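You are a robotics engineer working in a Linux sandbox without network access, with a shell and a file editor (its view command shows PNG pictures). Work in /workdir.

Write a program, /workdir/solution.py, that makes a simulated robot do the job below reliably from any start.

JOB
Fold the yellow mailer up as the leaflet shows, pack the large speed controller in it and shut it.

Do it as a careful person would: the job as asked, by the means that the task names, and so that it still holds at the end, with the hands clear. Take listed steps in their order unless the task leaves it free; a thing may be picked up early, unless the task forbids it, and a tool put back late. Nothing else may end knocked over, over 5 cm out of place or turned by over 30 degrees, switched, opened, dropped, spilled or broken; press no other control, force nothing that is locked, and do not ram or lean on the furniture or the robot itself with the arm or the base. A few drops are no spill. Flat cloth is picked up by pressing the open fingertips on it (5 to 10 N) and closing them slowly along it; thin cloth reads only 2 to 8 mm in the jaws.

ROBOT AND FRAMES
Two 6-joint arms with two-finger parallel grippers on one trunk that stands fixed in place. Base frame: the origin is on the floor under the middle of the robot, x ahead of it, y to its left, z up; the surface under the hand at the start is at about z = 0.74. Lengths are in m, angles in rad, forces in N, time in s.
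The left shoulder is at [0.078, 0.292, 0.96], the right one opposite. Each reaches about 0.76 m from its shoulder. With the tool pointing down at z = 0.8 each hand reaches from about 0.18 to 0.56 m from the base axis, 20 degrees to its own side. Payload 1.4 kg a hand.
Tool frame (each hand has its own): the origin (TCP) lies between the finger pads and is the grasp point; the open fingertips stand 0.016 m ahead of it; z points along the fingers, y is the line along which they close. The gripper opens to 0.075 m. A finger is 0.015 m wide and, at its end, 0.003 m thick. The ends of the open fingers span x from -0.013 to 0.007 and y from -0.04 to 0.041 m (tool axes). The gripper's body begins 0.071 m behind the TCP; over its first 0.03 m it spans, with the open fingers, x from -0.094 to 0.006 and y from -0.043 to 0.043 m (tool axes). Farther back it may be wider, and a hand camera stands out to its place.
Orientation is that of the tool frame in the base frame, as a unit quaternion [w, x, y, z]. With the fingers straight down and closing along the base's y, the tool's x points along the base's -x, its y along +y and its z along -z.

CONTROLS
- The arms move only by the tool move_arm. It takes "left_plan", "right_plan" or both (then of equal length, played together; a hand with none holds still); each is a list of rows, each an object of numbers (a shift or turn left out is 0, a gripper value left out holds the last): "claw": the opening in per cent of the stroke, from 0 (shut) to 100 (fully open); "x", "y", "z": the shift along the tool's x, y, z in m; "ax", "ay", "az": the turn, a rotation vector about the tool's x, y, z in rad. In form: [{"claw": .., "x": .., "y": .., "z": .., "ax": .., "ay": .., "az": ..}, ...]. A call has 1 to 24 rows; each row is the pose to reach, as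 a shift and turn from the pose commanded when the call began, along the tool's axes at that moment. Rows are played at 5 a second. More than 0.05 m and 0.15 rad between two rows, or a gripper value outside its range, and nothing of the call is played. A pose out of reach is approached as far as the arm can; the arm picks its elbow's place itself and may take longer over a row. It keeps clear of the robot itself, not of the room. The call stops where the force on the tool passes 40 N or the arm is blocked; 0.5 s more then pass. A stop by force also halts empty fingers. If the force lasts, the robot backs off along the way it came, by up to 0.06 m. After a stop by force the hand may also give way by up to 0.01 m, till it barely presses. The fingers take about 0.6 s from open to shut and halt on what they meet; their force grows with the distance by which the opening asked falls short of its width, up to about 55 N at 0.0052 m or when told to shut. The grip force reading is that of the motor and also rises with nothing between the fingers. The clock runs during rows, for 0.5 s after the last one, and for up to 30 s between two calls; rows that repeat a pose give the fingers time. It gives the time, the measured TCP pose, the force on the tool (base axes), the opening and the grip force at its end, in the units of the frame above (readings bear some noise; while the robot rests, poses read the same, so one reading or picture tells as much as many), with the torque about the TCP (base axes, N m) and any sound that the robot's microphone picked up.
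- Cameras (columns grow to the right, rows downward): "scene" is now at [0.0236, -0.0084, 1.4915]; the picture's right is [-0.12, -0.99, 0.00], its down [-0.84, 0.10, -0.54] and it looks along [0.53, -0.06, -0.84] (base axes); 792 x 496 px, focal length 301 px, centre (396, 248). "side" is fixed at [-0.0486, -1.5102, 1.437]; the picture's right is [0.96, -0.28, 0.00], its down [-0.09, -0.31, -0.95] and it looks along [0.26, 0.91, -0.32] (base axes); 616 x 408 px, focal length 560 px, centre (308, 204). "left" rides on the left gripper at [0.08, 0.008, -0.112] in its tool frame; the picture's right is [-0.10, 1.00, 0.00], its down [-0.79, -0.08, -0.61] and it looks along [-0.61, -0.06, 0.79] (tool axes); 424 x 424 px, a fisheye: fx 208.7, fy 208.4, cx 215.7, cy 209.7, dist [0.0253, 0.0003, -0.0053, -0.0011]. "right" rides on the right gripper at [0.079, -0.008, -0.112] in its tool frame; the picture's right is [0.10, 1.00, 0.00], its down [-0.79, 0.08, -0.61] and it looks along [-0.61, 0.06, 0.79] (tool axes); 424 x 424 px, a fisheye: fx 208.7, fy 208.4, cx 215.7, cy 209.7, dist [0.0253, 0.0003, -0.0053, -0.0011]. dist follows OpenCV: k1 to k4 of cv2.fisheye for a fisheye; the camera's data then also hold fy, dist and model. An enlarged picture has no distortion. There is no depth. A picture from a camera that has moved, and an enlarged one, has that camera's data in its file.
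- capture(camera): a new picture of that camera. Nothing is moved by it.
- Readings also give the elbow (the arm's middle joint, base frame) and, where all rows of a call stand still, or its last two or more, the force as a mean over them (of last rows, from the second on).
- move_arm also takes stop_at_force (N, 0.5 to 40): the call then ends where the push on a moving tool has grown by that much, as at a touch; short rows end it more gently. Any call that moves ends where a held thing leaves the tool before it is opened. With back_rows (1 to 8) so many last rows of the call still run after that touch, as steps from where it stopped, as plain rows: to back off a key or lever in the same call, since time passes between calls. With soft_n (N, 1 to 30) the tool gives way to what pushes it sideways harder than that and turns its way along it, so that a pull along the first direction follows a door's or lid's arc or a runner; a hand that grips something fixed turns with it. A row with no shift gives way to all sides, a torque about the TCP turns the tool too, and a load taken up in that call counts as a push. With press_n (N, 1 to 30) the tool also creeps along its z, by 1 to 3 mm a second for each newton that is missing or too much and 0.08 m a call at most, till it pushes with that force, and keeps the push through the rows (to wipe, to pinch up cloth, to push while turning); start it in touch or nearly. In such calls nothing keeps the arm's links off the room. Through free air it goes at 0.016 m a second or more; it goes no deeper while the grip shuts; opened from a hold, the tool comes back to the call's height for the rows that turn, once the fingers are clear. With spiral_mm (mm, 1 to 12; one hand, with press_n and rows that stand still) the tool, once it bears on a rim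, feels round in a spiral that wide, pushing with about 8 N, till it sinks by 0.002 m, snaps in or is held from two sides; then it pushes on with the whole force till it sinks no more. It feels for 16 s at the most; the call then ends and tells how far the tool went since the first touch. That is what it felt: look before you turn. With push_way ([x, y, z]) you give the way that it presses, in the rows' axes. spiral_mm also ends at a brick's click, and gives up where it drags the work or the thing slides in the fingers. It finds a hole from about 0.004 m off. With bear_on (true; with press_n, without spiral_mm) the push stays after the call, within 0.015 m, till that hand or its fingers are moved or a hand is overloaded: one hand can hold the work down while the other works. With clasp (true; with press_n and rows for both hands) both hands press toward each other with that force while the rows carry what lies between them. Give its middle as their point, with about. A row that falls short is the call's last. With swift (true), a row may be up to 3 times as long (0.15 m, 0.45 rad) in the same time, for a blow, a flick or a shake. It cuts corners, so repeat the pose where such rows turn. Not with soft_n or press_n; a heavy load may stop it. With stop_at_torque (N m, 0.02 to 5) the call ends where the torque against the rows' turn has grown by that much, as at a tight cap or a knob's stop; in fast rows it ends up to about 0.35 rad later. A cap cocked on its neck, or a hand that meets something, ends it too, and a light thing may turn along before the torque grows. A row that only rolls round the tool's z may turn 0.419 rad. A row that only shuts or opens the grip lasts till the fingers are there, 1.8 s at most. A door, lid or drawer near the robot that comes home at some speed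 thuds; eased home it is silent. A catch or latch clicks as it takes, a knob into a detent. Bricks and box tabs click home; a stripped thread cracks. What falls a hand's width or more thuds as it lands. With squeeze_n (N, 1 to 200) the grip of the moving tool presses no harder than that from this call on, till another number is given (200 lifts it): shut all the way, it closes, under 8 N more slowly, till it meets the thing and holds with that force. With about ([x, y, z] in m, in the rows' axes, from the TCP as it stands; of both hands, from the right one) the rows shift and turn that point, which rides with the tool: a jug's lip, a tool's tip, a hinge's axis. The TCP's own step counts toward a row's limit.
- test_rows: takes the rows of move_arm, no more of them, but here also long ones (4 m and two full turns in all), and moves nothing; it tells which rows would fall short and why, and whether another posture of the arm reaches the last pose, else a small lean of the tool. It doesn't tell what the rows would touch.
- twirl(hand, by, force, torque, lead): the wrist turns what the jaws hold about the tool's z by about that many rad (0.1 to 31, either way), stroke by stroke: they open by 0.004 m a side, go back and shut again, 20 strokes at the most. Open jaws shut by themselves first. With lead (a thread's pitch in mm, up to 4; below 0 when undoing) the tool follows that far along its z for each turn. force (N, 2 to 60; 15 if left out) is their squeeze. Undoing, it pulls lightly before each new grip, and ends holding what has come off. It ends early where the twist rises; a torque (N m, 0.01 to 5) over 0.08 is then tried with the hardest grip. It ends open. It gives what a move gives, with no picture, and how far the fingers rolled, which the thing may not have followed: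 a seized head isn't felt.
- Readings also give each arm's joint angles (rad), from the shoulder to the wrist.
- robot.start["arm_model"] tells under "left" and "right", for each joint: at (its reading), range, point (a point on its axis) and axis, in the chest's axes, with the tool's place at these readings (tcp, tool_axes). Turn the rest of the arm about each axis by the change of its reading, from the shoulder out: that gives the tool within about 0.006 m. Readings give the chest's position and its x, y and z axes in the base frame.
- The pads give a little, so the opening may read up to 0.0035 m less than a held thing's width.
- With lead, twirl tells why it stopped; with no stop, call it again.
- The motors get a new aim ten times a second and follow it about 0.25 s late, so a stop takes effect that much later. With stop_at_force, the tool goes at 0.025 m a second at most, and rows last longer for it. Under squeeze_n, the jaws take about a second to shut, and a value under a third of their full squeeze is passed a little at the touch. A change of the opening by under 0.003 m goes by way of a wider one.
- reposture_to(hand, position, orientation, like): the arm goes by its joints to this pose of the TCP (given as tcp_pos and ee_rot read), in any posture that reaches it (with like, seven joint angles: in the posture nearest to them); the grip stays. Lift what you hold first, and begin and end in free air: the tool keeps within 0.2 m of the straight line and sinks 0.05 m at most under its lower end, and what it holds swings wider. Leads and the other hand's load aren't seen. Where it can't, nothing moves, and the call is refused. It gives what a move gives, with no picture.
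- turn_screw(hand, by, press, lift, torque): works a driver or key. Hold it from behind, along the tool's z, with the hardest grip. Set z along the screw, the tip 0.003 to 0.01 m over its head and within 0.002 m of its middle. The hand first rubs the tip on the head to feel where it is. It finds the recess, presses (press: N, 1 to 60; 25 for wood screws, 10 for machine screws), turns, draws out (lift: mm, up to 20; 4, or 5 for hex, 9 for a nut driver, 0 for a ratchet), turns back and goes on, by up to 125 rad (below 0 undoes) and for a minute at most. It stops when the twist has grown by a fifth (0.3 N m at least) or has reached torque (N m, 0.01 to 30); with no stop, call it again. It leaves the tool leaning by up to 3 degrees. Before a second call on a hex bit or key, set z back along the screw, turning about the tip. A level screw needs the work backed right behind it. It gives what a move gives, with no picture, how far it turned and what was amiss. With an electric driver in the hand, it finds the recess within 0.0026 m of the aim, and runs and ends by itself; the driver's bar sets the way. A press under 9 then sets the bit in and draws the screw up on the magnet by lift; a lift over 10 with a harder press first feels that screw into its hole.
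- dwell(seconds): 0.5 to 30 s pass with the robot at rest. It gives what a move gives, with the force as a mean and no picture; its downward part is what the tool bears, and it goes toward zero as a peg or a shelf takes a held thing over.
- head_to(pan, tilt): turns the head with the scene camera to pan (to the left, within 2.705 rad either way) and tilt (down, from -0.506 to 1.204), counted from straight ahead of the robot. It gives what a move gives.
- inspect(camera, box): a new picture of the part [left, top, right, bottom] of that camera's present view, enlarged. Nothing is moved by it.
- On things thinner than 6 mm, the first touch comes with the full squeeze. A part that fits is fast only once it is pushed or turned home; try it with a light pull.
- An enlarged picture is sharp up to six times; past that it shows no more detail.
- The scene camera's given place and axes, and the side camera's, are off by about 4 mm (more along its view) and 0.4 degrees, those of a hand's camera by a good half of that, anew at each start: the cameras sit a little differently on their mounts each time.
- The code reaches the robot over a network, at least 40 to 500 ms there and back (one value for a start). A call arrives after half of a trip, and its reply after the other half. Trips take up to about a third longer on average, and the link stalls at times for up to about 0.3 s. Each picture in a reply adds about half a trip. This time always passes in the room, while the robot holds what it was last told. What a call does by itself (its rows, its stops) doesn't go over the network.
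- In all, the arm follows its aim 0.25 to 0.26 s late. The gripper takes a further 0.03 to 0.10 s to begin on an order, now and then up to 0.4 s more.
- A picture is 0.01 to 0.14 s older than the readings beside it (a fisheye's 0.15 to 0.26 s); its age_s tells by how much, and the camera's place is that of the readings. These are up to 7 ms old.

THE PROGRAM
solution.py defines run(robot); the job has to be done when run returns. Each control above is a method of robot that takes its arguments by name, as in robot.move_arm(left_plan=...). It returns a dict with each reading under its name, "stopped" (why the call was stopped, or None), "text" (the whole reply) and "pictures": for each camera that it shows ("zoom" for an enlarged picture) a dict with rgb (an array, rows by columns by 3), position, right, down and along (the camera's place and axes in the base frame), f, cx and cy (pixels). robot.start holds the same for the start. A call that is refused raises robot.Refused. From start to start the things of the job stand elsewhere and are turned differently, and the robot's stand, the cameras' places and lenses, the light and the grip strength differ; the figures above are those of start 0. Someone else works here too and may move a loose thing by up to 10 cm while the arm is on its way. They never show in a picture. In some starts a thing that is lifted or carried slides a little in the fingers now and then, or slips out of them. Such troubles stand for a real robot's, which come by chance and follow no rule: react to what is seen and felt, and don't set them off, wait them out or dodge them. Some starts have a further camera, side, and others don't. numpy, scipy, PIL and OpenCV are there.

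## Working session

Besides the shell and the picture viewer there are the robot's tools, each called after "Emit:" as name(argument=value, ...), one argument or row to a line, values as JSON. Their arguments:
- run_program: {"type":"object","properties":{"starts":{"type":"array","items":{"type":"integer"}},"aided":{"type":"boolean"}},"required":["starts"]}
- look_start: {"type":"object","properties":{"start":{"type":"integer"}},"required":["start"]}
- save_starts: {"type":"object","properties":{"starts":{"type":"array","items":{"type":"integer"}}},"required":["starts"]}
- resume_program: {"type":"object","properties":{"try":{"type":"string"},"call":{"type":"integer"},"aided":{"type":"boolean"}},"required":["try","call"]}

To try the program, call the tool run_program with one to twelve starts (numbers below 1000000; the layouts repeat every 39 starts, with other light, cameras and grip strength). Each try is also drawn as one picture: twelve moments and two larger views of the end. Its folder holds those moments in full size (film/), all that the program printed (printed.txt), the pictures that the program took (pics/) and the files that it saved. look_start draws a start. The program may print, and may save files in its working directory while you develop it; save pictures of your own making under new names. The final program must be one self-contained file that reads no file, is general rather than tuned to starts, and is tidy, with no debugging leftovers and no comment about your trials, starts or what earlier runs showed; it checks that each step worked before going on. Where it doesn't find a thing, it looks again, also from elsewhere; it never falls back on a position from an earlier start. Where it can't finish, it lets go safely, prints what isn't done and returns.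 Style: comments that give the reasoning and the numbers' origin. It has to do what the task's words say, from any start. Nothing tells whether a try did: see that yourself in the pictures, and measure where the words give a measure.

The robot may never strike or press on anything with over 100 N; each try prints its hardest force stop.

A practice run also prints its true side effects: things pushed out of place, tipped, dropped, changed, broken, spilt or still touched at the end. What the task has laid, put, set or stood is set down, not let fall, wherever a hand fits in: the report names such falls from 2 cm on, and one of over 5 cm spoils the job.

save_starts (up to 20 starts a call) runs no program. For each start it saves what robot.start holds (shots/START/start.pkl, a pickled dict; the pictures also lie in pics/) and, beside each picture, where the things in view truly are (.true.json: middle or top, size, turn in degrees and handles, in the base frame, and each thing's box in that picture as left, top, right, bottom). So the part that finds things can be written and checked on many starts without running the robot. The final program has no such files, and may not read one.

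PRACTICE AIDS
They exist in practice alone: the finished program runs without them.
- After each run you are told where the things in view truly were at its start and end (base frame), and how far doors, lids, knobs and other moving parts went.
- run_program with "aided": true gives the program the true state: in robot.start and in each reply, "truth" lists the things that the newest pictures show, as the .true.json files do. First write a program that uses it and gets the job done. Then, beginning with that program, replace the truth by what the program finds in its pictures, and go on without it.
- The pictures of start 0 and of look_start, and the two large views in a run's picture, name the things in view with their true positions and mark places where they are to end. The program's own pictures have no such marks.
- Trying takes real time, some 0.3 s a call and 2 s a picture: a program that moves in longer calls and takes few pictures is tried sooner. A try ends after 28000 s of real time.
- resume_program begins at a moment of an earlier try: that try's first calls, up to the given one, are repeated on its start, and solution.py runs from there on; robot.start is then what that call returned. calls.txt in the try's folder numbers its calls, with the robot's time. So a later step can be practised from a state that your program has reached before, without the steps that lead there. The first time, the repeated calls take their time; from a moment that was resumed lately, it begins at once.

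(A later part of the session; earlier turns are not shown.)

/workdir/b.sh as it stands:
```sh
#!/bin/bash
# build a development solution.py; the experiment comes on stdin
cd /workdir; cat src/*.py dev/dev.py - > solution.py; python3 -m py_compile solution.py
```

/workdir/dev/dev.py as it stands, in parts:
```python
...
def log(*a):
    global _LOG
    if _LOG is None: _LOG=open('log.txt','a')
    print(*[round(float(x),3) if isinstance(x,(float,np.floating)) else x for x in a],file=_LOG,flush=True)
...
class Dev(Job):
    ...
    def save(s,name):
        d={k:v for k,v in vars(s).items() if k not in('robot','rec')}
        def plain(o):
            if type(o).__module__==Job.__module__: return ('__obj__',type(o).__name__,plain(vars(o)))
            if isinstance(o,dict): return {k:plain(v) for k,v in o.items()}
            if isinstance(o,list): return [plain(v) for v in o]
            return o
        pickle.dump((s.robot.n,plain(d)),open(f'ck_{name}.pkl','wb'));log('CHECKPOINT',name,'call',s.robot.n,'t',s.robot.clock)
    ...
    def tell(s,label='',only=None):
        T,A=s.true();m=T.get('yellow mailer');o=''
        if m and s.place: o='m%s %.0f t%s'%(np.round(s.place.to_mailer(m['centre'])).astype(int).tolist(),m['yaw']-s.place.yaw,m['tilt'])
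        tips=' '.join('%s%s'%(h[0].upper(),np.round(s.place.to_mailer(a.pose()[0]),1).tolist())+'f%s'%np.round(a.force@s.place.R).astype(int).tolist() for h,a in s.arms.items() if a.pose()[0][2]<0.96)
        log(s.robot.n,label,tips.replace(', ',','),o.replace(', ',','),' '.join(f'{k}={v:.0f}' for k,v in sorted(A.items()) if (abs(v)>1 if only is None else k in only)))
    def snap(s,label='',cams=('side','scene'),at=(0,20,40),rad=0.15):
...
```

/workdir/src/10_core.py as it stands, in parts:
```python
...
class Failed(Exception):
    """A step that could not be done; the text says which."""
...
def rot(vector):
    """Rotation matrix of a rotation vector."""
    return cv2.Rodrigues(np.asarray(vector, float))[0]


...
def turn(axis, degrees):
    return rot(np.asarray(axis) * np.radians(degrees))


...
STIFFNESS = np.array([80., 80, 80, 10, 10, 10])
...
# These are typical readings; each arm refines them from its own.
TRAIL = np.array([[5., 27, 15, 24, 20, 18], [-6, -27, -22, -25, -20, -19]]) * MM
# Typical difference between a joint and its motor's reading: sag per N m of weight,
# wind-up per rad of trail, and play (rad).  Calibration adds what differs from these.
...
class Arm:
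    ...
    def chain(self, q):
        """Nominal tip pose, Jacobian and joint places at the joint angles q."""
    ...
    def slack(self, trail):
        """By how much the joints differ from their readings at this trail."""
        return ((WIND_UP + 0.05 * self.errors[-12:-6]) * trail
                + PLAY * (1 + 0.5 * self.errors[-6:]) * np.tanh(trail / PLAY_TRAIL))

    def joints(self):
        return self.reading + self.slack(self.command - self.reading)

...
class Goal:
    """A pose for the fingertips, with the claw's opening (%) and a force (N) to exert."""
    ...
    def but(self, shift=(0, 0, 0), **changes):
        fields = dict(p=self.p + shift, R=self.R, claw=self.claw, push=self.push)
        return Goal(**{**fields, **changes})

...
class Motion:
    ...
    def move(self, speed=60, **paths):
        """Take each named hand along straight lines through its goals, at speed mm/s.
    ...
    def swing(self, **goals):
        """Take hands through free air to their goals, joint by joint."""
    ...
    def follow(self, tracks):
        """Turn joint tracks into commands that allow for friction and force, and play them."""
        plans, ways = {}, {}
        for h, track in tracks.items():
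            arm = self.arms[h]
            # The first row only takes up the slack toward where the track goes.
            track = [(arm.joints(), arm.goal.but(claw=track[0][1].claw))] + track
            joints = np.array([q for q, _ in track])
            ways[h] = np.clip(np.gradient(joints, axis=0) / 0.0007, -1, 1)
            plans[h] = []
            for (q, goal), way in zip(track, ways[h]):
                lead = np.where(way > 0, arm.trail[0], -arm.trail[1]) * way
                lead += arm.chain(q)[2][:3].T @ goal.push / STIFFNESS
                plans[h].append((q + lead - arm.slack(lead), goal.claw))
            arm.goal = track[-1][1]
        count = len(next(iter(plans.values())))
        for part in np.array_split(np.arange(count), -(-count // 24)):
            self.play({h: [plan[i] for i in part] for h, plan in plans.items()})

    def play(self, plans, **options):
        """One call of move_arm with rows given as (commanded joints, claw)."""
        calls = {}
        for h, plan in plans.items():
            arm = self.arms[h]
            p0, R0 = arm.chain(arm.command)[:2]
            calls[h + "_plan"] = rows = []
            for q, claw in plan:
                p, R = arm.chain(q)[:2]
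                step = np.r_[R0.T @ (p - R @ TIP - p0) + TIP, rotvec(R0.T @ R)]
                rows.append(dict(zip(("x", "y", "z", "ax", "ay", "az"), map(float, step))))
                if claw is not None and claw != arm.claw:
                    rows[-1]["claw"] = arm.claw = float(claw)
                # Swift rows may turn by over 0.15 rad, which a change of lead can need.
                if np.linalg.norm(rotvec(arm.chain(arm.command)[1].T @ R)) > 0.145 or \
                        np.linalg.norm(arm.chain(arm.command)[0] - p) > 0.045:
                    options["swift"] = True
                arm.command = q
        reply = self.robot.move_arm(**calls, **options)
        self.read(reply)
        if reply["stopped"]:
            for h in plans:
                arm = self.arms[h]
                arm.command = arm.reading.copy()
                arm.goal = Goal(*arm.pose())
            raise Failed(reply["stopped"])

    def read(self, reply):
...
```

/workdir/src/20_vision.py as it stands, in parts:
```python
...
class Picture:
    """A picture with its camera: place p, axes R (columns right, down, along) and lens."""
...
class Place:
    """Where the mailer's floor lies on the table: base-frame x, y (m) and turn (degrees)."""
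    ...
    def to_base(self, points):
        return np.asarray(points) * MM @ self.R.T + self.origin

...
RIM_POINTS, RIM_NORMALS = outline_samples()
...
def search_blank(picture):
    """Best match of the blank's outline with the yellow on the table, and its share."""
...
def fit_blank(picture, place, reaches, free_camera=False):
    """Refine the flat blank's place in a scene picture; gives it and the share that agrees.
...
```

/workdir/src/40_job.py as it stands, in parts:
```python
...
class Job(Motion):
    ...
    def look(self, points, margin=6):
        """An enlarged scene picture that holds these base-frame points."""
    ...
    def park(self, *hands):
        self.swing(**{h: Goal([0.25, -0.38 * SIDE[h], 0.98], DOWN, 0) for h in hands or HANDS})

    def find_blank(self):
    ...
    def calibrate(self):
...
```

View /workdir/view/a.png

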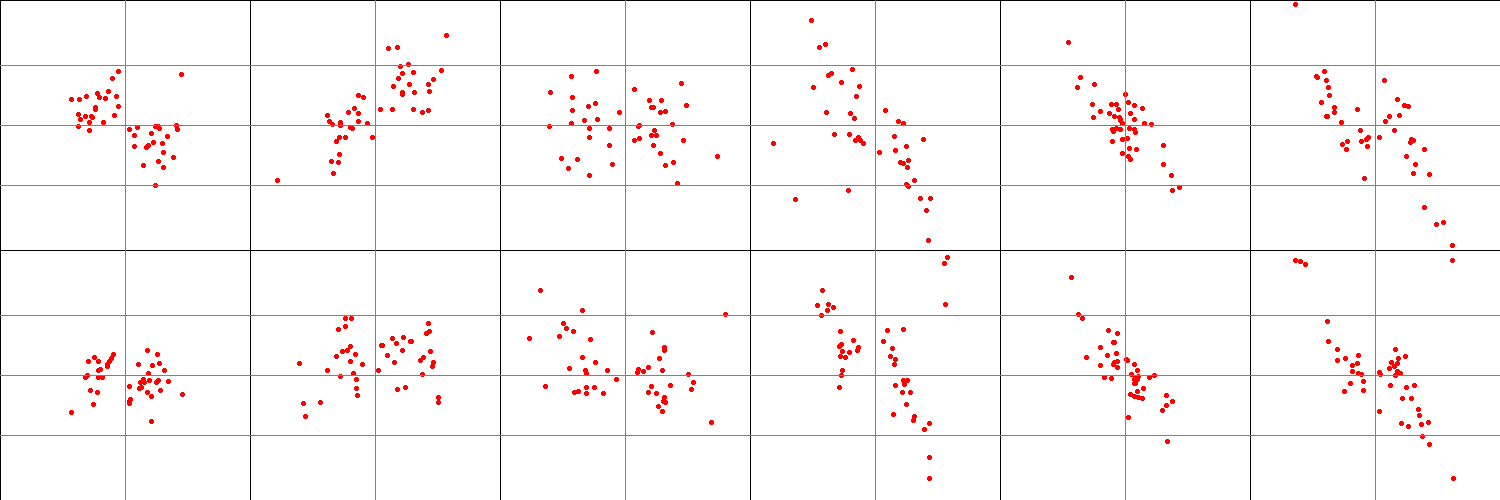

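```bash
cd /workdir; python3 - <<'E'
import re
s=open('src/10_core.py').read()
old=s[s.index("            # The first row only takes up the slack"):s.index("            arm.goal = track[-1][1]")]
new='''            # A first row takes up the slack; the last step is eased out and then held.
            track = [(arm.joints(), arm.goal.but(claw=track[0][1].claw))] + track
            track.insert(-1, (0.25 * track[-2][0] + 0.75 * track[-1][0], track[-1][1]))
            rates = np.gradient([q for q, _ in track], axis=0)
            ways = np.clip(rates / 0.0005, -1, 1)
            rates[[0, -1]] = 0
            plans[h] = []
            for (q, goal), way, rate in zip(track, ways, rates):
                lead = np.where(way > 0, arm.trail[0], -arm.trail[1]) * way
                lead += arm.chain(q)[2][:3].T @ goal.push / STIFFNESS
                plans[h].append((q + lead - arm.slack(lead) + WRIST_LAG * rate, goal.claw))
            plans[h].append(plans[h][-1])
'''
s=s.replace(old,new).replace("        plans, ways = {}, {}\n","        plans = {}\n")
s=s.replace("# Typical difference between","WRIST_LAG = np.array([0, 0, 0, 0.4, 0.4, 0.4])  # rows by which a joint lags behind the others\n# Typical difference between")
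s=s.replace("[[5., 27, 15, 24, 20, 18], [-6, -27, -22, -25, -20, -19]]","[[6., 23, 15, 24, 20, 17], [-6, -26, -22, -26, -20, -17]]")
open('src/10_core.py','w').write(s)
E
cat >> src/40_job.py <<'E'

    def at(self, p, R, claw=None, push=(0, 0, 0)):
        """A goal given in the mailer's frame."""
        return Goal(self.place.to_base(p), self.place.R @ R, claw, self.place.R @ push)


def hand(camera, lean=(0, 0)):
    """A hand's axes in the mailer's frame.

    It points down with its camera toward the bearing `camera` (degrees from the mailer's x);
    then its body leans by lean degrees toward x and y.
    """
    return rot(np.radians([-lean[1], lean[0], 0])) @ turn(Z, camera) @ np.diag([1.0, -1, -1])
E
cat > tools/show.py <<'E'
import sys,glob,cv2,numpy as np,os
# usage: show.py [run-suffix] [first] [last] ; montage of snap_*.jpg
a=sys.argv[1:]
d=sorted(glob.glob('/workdir/runs/*'+(a[0] if a and a[0]!='.' else '')+'/'))[-1]
fs=sorted(glob.glob(d+'snap_*.jpg'))
if len(a)>1: fs=[f for f in fs if int(a[1])<=int(f[-8:-4])<=int(a[2])]
ims=[cv2.imread(f) for f in fs];w=max(i.shape[1] for i in ims)
W=int(os.environ.get('W',1500));cols=int(os.environ.get('C',max(1,round((len(ims)*400/w*1.5)**.5))));rows=-(-len(ims)//cols)
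M=np.zeros((400*rows,w*cols,3),'u1')
for i,im in enumerate(ims): M[i//cols*400:i//cols*400+400,i%cols*w:i%cols*w+im.shape[1]]=im
k=min(1,W/M.shape[1]);cv2.imwrite('/workdir/view/a.png',cv2.resize(M,None,fx=k,fy=k,interpolation=cv2.INTER_AREA));print(d,len(ims))
E
cat > l.sh <<'E'
#!/bin/bash
cd /workdir; cat $(ls -d runs/*$1/ | tail -1)log.txt | cut -c1-260
E
chmod +x l.sh; ./b.sh <<'E'
def experiment(j):
    j.park();j.find_blank();j.calibrate();j.save('cal')
    RL=hand(200,(-30,0));RR=hand(0,(10,-25))
    j.swing(left=j.at((-55,10,50),RL),right=j.at((55,-116,50),RR))
    j.move(40,left=j.at((-55,10,5),RL),right=j.at((55,-116,6),RR))
    j.move(20,left=j.at((-55,10,4),RL,push=(0,0,-12)),right=j.at((55,-116,0),RR,push=(0,0,-1)))
    j.snap('down',('side','right'),at=(55,-90,10),rad=.08)
    j.move(20,right=j.at((55,-106,0),RR,push=(0,0,-1)));j.tell()
    j.move(20,right=j.at((55,-105,1),RR,push=(0,4,0)));j.snap('push',('side','right'),at=(55,-90,10),rad=.08)
    for a in (5,10,20,30,40):
        c,s=np.cos(np.radians(a)),np.sin(np.radians(a))
        j.move(20,right=j.at((55,-51.5-53.5*c,1+53.5*s),RR,push=(0,4*c,-4*s)));j.tell(a)
    j.snap('up',('side','right'),at=(55,-90,10),rad=.08)
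    j.move(30,right=j.at((55,-125,30),RR));j.snap('off',('side','right'),at=(55,-90,10),rad=.08)
    j.robot.dwell(seconds=5);j.tell()
    j.save('f')
E
```

```text
(no output)
```

Emit:
run_program(
  starts=[15],
  aided=true,
)

```text
start 15: the program ran to its end; ended at 93 s after 54 calls; force stops 0; side effects: none; picture: runs/008_start15/film.png
truly, at the start (base frame, m): yellow mailer middle [0.321, 0.086, 0.741], turned -85.0 degrees; large speed controller middle [0.522, -0.055, 0.758], turned 83.0 degrees; yellow mailer inside top [0.325, 0.086, 0.743], turned -85.0 degrees; blue plug middle [0.372, -0.531, 0.746], turned -180.0 degrees; orange plug middle [0.317, -0.531, 0.746], turned -180.0 degrees; blue lead middle [0.375, -0.415, 0.743]; orange lead middle [0.32, -0.415, 0.743]; red plug middle [0.262, -0.529, 0.746], turned -180.0 degrees; red lead middle [0.265, -0.415, 0.743]; yellow mailer left inner wall middle [0.306, 0.254, 0.741], turned to -0.0 degrees (shut 90.0, open 0.0); yellow mailer left wall top middle [0.308, 0.225, 0.741], turned to -0.0 degrees (shut 90.0, open 0.0); yellow mailer left outer wall middle [0.311, 0.195, 0.741], turned to -0.0 degrees (shut 90.0, open 0.0); yellow mailer left back ear middle [0.388, 0.195, 0.741], turned to 0.0 degrees (shut 90.0, open 0.0); blue plug middle [0.372, -0.298, 0.746], turned 0.0 degrees; orange plug middle [0.317, -0.298, 0.746], turned 0.0 degrees; yellow mailer left front ear middle [0.235, 0.181, 0.741], turned to -0.0 degrees (shut 90.0, open 0.0)
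truly, at the end (base frame, m): yellow mailer middle [0.321, 0.086, 0.741], turned -85.0 degrees; large speed controller middle [0.522, -0.055, 0.758], turned 83.0 degrees; yellow mailer inside top [0.325, 0.086, 0.743], turned -85.0 degrees; yellow mailer left outer wall middle [0.311, 0.195, 0.741], turned to -0.0 degrees (shut 90.0, open 0.0); yellow mailer left wall top middle [0.308, 0.225, 0.741], turned to -0.0 degrees (shut 90.0, open 0.0); yellow mailer left back ear middle [0.388, 0.195, 0.741], turned to 0.0 degrees (shut 90.0, open 0.0); yellow mailer left front ear middle [0.235, 0.181, 0.741], turned to -0.0 degrees (shut 90.0, open 0.0); yellow mailer left inner wall middle [0.306, 0.254, 0.741], turned to -0.0 degrees (shut 90.0, open 0.0); yellow mailer right front ear middle [0.254, -0.023, 0.741], turned to -0.0 degrees (shut 90.0, open 0.0); yellow mailer front wall middle [0.244, 0.079, 0.741], turned to 0.0 degrees (shut 90.0, open 0.0); yellow mailer back wall middle [0.399, 0.093, 0.741], turned to -0.0 degrees (shut 90.0, open 0.0); yellow mailer right outer wall middle [0.331, -0.024, 0.741], turned to -0.0 degrees (shut 90.0, open 0.0); yellow mailer left lid wing middle [0.467, 0.191, 0.741], turned to 0.0 degrees (shut 90.0, open 0.0); yellow mailer right wall top middle [0.334, -0.053, 0.741], turned to -0.0 degrees (shut 90.0, open 0.0); yellow mailer right inner wall middle [0.337, -0.082, 0.741], turned to -0.0 degrees (shut 90.0, open 0.0); yellow mailer lid middle [0.475, 0.1, 0.741], turned to -0.0 degrees (shut 90.0, open 0.0)
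truly, parts that move: yellow mailer left inner wall turns from 90 (shut) to 0 (open) degrees: -0 at the start, -0 to -0 on the way, -0 at the end; yellow mailer left wall top turns from 90 (shut) to 0 (open) degrees: -0 at the start, -0 to -0 on the way, -0 at the end; yellow mailer left outer wall turns from 90 (shut) to 0 (open) degrees: -0 at the start, -0 to -0 on the way, -0 at the end; yellow mailer left back ear turns from 90 (shut) to 0 (open) degrees: 0 at the start, 0 to 0 on the way, 0 at the end; yellow mailer left front ear turns from 90 (shut) to 0 (open) degrees: -0 at the start, -0 to -0 on the way, -0 at the end; yellow mailer back wall turns from 90 (shut) to 0 (open) degrees: -0 at the start, -0 to -0 on the way, -0 at the end; yellow mailer lid turns from 90 (shut) to 0 (open) degrees: -0 at the start, -0 to -0 on the way, -0 at the end; yellow mailer right back ear turns from 90 (shut) to 0 (open) degrees: 0 at the start, 0 to 0 on the way, 0 at the end
```

```bash
cd /workdir; ./l.sh | grep -v sight; python3 tools/show.py
```

```text
blank 0.965 0.998 [0.3 0.1 0.7] -84.522 [ 0.  -0.  -1.9  4.2 -1.4 -0. ]
CHECKPOINT cal call 33 t 64.0
  !! 34 ["right hand out of reach, approached as far as the arm can: row 14 (row 14: the arm would meet the robot's body; short by 0.007 m and 0.017 rad)"]
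  !! 35 ["right hand out of reach, approached as far as the arm can: row 3 (row 3: the arm would meet the robot's body; short by 0.009 m and 0.035 rad)"]
39 snap down L[-79.2,3.9,25.1]f[0,0,1] R[78.1,-82.5,47.9]f[1,1,2] m[1,-2,1] -0 t0 
  !! 40 ["right hand out of reach, approached as far as the arm can: row 2 (row 2: the arm would meet the robot's body; short by 0.004 m and 0.017 rad)"]
40  L[-79.3,3.8,25.0]f[-1,-1,1] R[74.1,-80.0,52.0]f[-1,0,1] m[1,-2,1] -0 t0 
43 snap push L[-79.4,3.7,24.9]f[0,-1,2] R[72.2,-73.0,53.4]f[0,0,1] m[1,-2,1] -0 t0 
44 5 L[-79.6,3.5,24.7]f[0,-1,1] R[71.7,-66.4,67.4]f[2,0,-1] m[1,-2,1] -0 t0 
45 10 L[-79.9,3.4,24.4]f[0,1,1] R[69.4,-66.4,71.0]f[2,0,-2] m[1,-2,1] -0 t0 
46 20 L[-79.9,3.3,24.4]f[0,-1,1] R[72.7,-64.5,78.7]f[0,-2,-2] m[1,-2,1] -0 t0 
47 30 L[-80.0,3.2,24.2]f[0,-1,2] R[72.4,-63.1,87.7]f[2,-1,-1] m[1,-2,1] -0 t0 
48 40 L[-80.1,3.0,24.1]f[0,0,1] R[73.5,-61.5,94.1]f[1,-1,-2] m[1,-2,1] -0 t0 
50 snap up L[-80.1,3.0,24.1]f[0,0,1] R[73.5,-61.5,94.1]f[1,-1,-2] m[1,-2,1] -0 t0 
53 snap off L[-80.3,2.6,23.9]f[-1,-1,2] R[63.6,-103.0,84.9]f[-1,1,-1] m[1,-2,1] -0 t0 
54  L[-80.3,2.6,23.9]f[-1,-1,2] R[63.6,-103.0,84.9]f[-1,1,-1] m[1,-2,1] -0 t0 
CHECKPOINT f call 54 t 93.3
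/workdir/runs/008_start15/ 4
```

View /workdir/view/a.png

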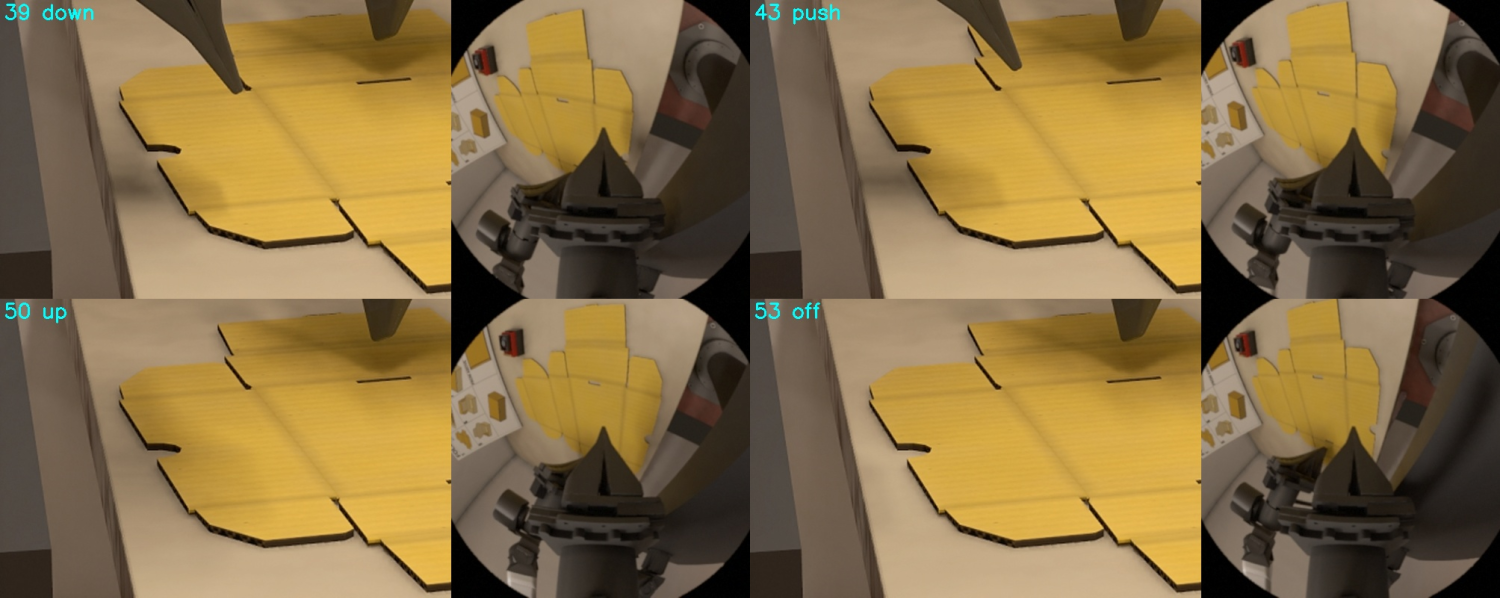

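```bash
cd /workdir; python3 - <<'E'
s=open('src/10_core.py').read()
s=s.replace('''        if reply["stopped"]:
''','''        if reply["stopped"] or "out of reach" in reply["text"]:
''').replace('raise Failed(reply["stopped"])','raise Failed(reply["stopped"] or "a hand fell short")')
open('src/10_core.py','w').write(s)
E
./b.sh <<'E'
def experiment(j):
    j.park();j.find_blank();j.calibrate();j.save('cal')
    R=hand(250)
    j.swing(left=j.at((0,45,50),R,100))
    j.move(40,left=j.at((0,45,4),R));j.move(left=j.at((0,45,3),R,push=(0,0,-5)));j.tell()
    j.place=Place(0.39,0.05,-90)
    j.move(40,left=j.at((0,45,3),R,push=(0,0,-5)));j.tell()
    j.move(left=j.at((0,45,50),R));j.park('left')
    j.place,sh=fit_blank(j.look(j.place.to_base(RIM_POINTS),30),search_blank(Picture(j.robot.capture(camera='scene')['pictures']['scene']))[1],(30,15,6,3));log(j.place.origin*1000,j.place.yaw,sh)
    j.save('placed')
    RL=hand(200,(-30,0));RR=hand(0,(10,-25))
    j.swing(left=j.at((-55,10,50),RL,0),right=j.at((55,-116,50),RR))
    j.move(40,left=j.at((-55,10,5),RL),right=j.at((55,-116,6),RR))
    j.move(20,left=j.at((-55,10,4),RL,push=(0,0,-12)),right=j.at((55,-116,0),RR,push=(0,0,-1)))
    j.snap('down',('side','right'),at=(55,-90,10),rad=.08)
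    j.move(20,right=j.at((55,-106,0),RR,push=(0,0,-1)));j.tell()
    j.move(20,right=j.at((55,-105,1),RR,push=(0,4,0)));j.snap('push',('side','right'),at=(55,-90,10),rad=.08)
    for a in (5,10,20,30,40):
        c,s=np.cos(np.radians(a)),np.sin(np.radians(a))
        j.move(20,right=j.at((55,-51.5-53.5*c,1+53.5*s),RR,push=(0,4*c,-4*s)));j.tell(a)
    j.snap('up',('side','right'),at=(55,-90,10),rad=.08)
    j.move(30,right=j.at((55,-125,30),RR));j.snap('off',('side','right'),at=(55,-90,10),rad=.08)
    j.robot.dwell(seconds=5);j.tell()
    j.save('f')
E
```

```text
(no output)
```

Emit:
run_program(
  starts=[28],
  aided=true,
)

```text
start 28: the program ran to its end; ended at 100 s after 58 calls; force stops 0; side effects: return box is still touched; picture: runs/009_start28/film.png
truly, at the start (base frame, m): yellow mailer middle [0.406, 0.127, 0.741], turned -70.0 degrees; large speed controller middle [0.524, -0.156, 0.758], turned 98.0 degrees; yellow mailer inside top [0.41, 0.128, 0.743], turned -70.0 degrees; blue plug middle [0.372, -0.531, 0.746], turned -180.0 degrees; orange plug middle [0.317, -0.531, 0.746], turned -180.0 degrees; blue lead middle [0.375, -0.415, 0.743]; orange lead middle [0.32, -0.415, 0.743]; red plug middle [0.262, -0.529, 0.746], turned -180.0 degrees; red lead middle [0.265, -0.415, 0.743]; yellow mailer left front ear middle [0.299, 0.197, 0.741], turned to -0.0 degrees (shut 90.0, open 0.0); yellow mailer left outer wall middle [0.369, 0.23, 0.741], turned to -0.0 degrees (shut 90.0, open 0.0); yellow mailer front wall middle [0.333, 0.1, 0.741], turned to 0.0 degrees (shut 90.0, open 0.0); blue plug middle [0.372, -0.298, 0.746], turned 0.0 degrees; yellow mailer left wall top middle [0.359, 0.258, 0.741],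 turned to -0.0 degrees (shut 90.0, open 0.0); orange plug middle [0.317, -0.298, 0.746], turned 0.0 degrees; yellow mailer left inner wall middle [0.349, 0.285, 0.741], turned to -0.0 degrees (shut 90.0, open 0.0)
truly, at the end (base frame, m): yellow mailer middle [0.394, 0.079, 0.741], turned -72.0 degrees; large speed controller middle [0.524, -0.156, 0.758], turned 98.0 degrees; yellow mailer inside top [0.398, 0.08, 0.743], turned -72.0 degrees; yellow mailer left outer wall middle [0.359, 0.183, 0.742], turned to 0.1 degrees (shut 90.0, open 0.0); yellow mailer left wall top middle [0.35, 0.212, 0.742], turned to -0.0 degrees (shut 90.0, open 0.0); yellow mailer left back ear middle [0.435, 0.2, 0.742], turned to 0.2 degrees (shut 90.0, open 0.0); yellow mailer front wall middle [0.32, 0.054, 0.742], turned to 0.3 degrees (shut 90.0, open 0.0); yellow mailer right front ear middle [0.353, -0.042, 0.742], turned to 0.0 degrees (shut 90.0, open 0.0); yellow mailer back wall middle [0.468, 0.103, 0.742], turned to 0.0 degrees (shut 90.0, open 0.0); yellow mailer left front ear middle [0.289, 0.152, 0.742], turned to 0.1 degrees (shut 90.0, open 0.0); yellow mailer left inner wall middle [0.341, 0.239, 0.742], turned to -0.0 degrees (shut 90.0, open 0.0); yellow mailer left lid wing middle [0.513, 0.214, 0.742], turned to 0.1 degrees (shut 90.0, open 0.0); yellow mailer right outer wall middle [0.428, -0.026, 0.742], turned to 0.2 degrees (shut 90.0, open 0.0); yellow mailer lid middle [0.541, 0.127, 0.742], turned to -0.0 degrees (shut 90.0, open 0.0); yellow mailer right wall top middle [0.438, -0.054, 0.742], turned to 0.0 degrees (shut 90.0, open 0.0); yellow mailer right back ear middle [0.499, 0.006, 0.742], turned to 0.0 degrees (shut 90.0, open 0.0)
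truly, parts that move: yellow mailer left front ear turns from 90 (shut) to 0 (open) degrees: -0 at the start, -0 to 0.1 on the way, 0.1 at the end; yellow mailer left outer wall turns from 90 (shut) to 0 (open) degrees: -0 at the start, -0 to 0.1 on the way, 0.1 at the end; yellow mailer front wall turns from 90 (shut) to 0 (open) degrees: 0 at the start, 0 to 0.3 on the way, 0.3 at the end; yellow mailer left wall top turns from 90 (shut) to 0 (open) degrees: -0 at the start, -0 to -0 on the way, -0 at the end; yellow mailer left inner wall turns from 90 (shut) to 0 (open) degrees: -0 at the start, -0 to -0 on the way, -0 at the end; yellow mailer back wall turns from 90 (shut) to 0 (open) degrees: -0 at the start, -0 to -0 on the way, 0 at the end; yellow mailer right back ear turns from 90 (shut) to 0 (open) degrees: 0 at the start, 0 to 0 on the way, 0 at the end; yellow mailer lid turns from 90 (shut) to 0 (open) degrees: -0 at the start, -0 to -0 on the way, -0 at the end
```

```bash
cd /workdir; ./l.sh | grep -v sight; python3 tools/show.py
```

```text
blank 0.973 0.983 [0.4 0.1 0.7] -69.996 [ 0.  -0.  -5.4  2.3 -0.   0. ]
CHECKPOINT cal call 29 t 53.8
32  L[2.2,46.5,4.5]f[-2,-4,5] m[0,2,1] -0 t0 
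33  L[-8.4,47.5,5.3]f[-4,-1,6] m[-29,-2,1] 15 t0 
[386.   78.3 740. ] -75.128 1.0
CHECKPOINT placed call 37 t 70.8
43 snap down L[-52.6,10.4,7.6]f[-1,-1,18] R[55.8,-115.9,4.1]f[2,-2,8] m[1,2,1] 0 t0 
44  L[-52.6,10.4,7.6]f[-2,-1,19] R[56.7,-116.8,3.5]f[2,-8,10] m[1,2,1] 0 t0 
47 snap push L[-52.0,12.2,7.9]f[-2,-2,18] R[57.2,-101.9,3.2]f[2,-6,2] m[1,7,1] 3 t0 
48 5 L[-51.8,12.2,7.9]f[-2,-1,19] R[53.2,-94.7,12.0]f[0,-1,-3] m[1,8,1] 3 t0 
49 10 L[-51.9,12.3,7.9]f[-1,-1,19] R[48.4,-86.0,18.4]f[-1,-1,-3] m[1,8,1] 3 t0 
50 20 L[-51.8,12.2,7.9]f[-1,-2,19] R[51.9,-86.1,25.2]f[0,0,-2] m[1,8,1] 3 t0 
51 30 L[-51.8,12.2,7.9]f[-1,-1,19] R[55.1,-85.9,29.8]f[1,-1,-3] m[1,8,1] 3 t0 
52 40 L[-51.8,12.2,7.9]f[-1,-1,18] R[58.9,-84.5,34.7]f[0,-1,-2] m[1,8,1] 3 t0 
54 snap up L[-51.8,12.2,7.9]f[-1,-1,18] R[58.9,-84.5,34.7]f[0,-1,-2] m[1,8,1] 3 t0 
57 snap off L[-51.8,12.2,7.8]f[-2,-1,19] R[55.3,-124.0,29.8]f[-2,3,-1] m[1,8,1] 3 t0 
58  L[-51.8,12.2,7.8]f[-2,-1,19] R[55.3,-124.0,29.8]f[-2,3,-1] m[1,8,1] 3 t0 
CHECKPOINT f call 58 t 100.5
/workdir/runs/009_start28/ 4
```

View /workdir/view/a.png

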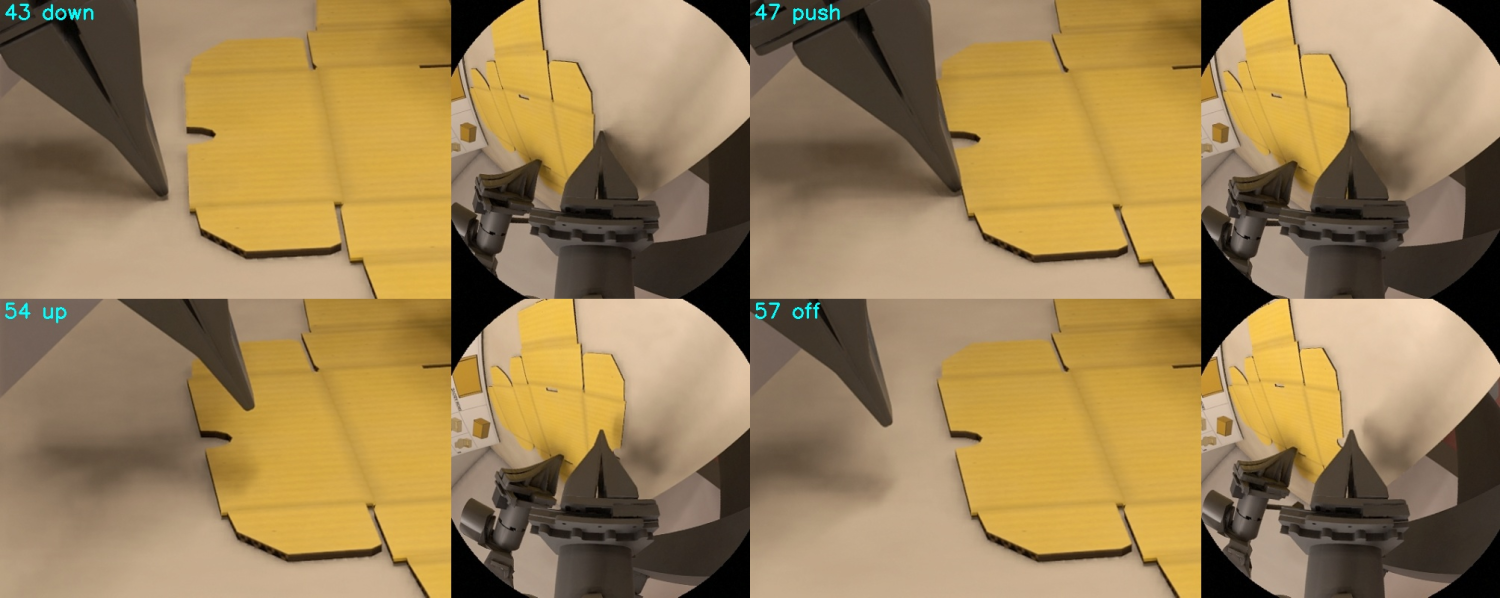

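```bash
cd /workdir; ls; wc -l src/*.py dev/*.py; cat b.sh l.sh
```

```text
__pycache__
b.sh
dev
exp
l.sh
pics
runs
shots
solution.py
src
start0
tools
view
  304 src/10_core.py
  186 src/20_vision.py
   79 src/40_job.py
   81 dev/dev.py
  650 total
#!/bin/bash
# build a development solution.py; the experiment comes on stdin
cd /workdir; cat src/*.py dev/dev.py - > solution.py; python3 -m py_compile solution.py
#!/bin/bash
cd /workdir; cat $(ls -d runs/*$1/ | tail -1)log.txt | cut -c1-260
```

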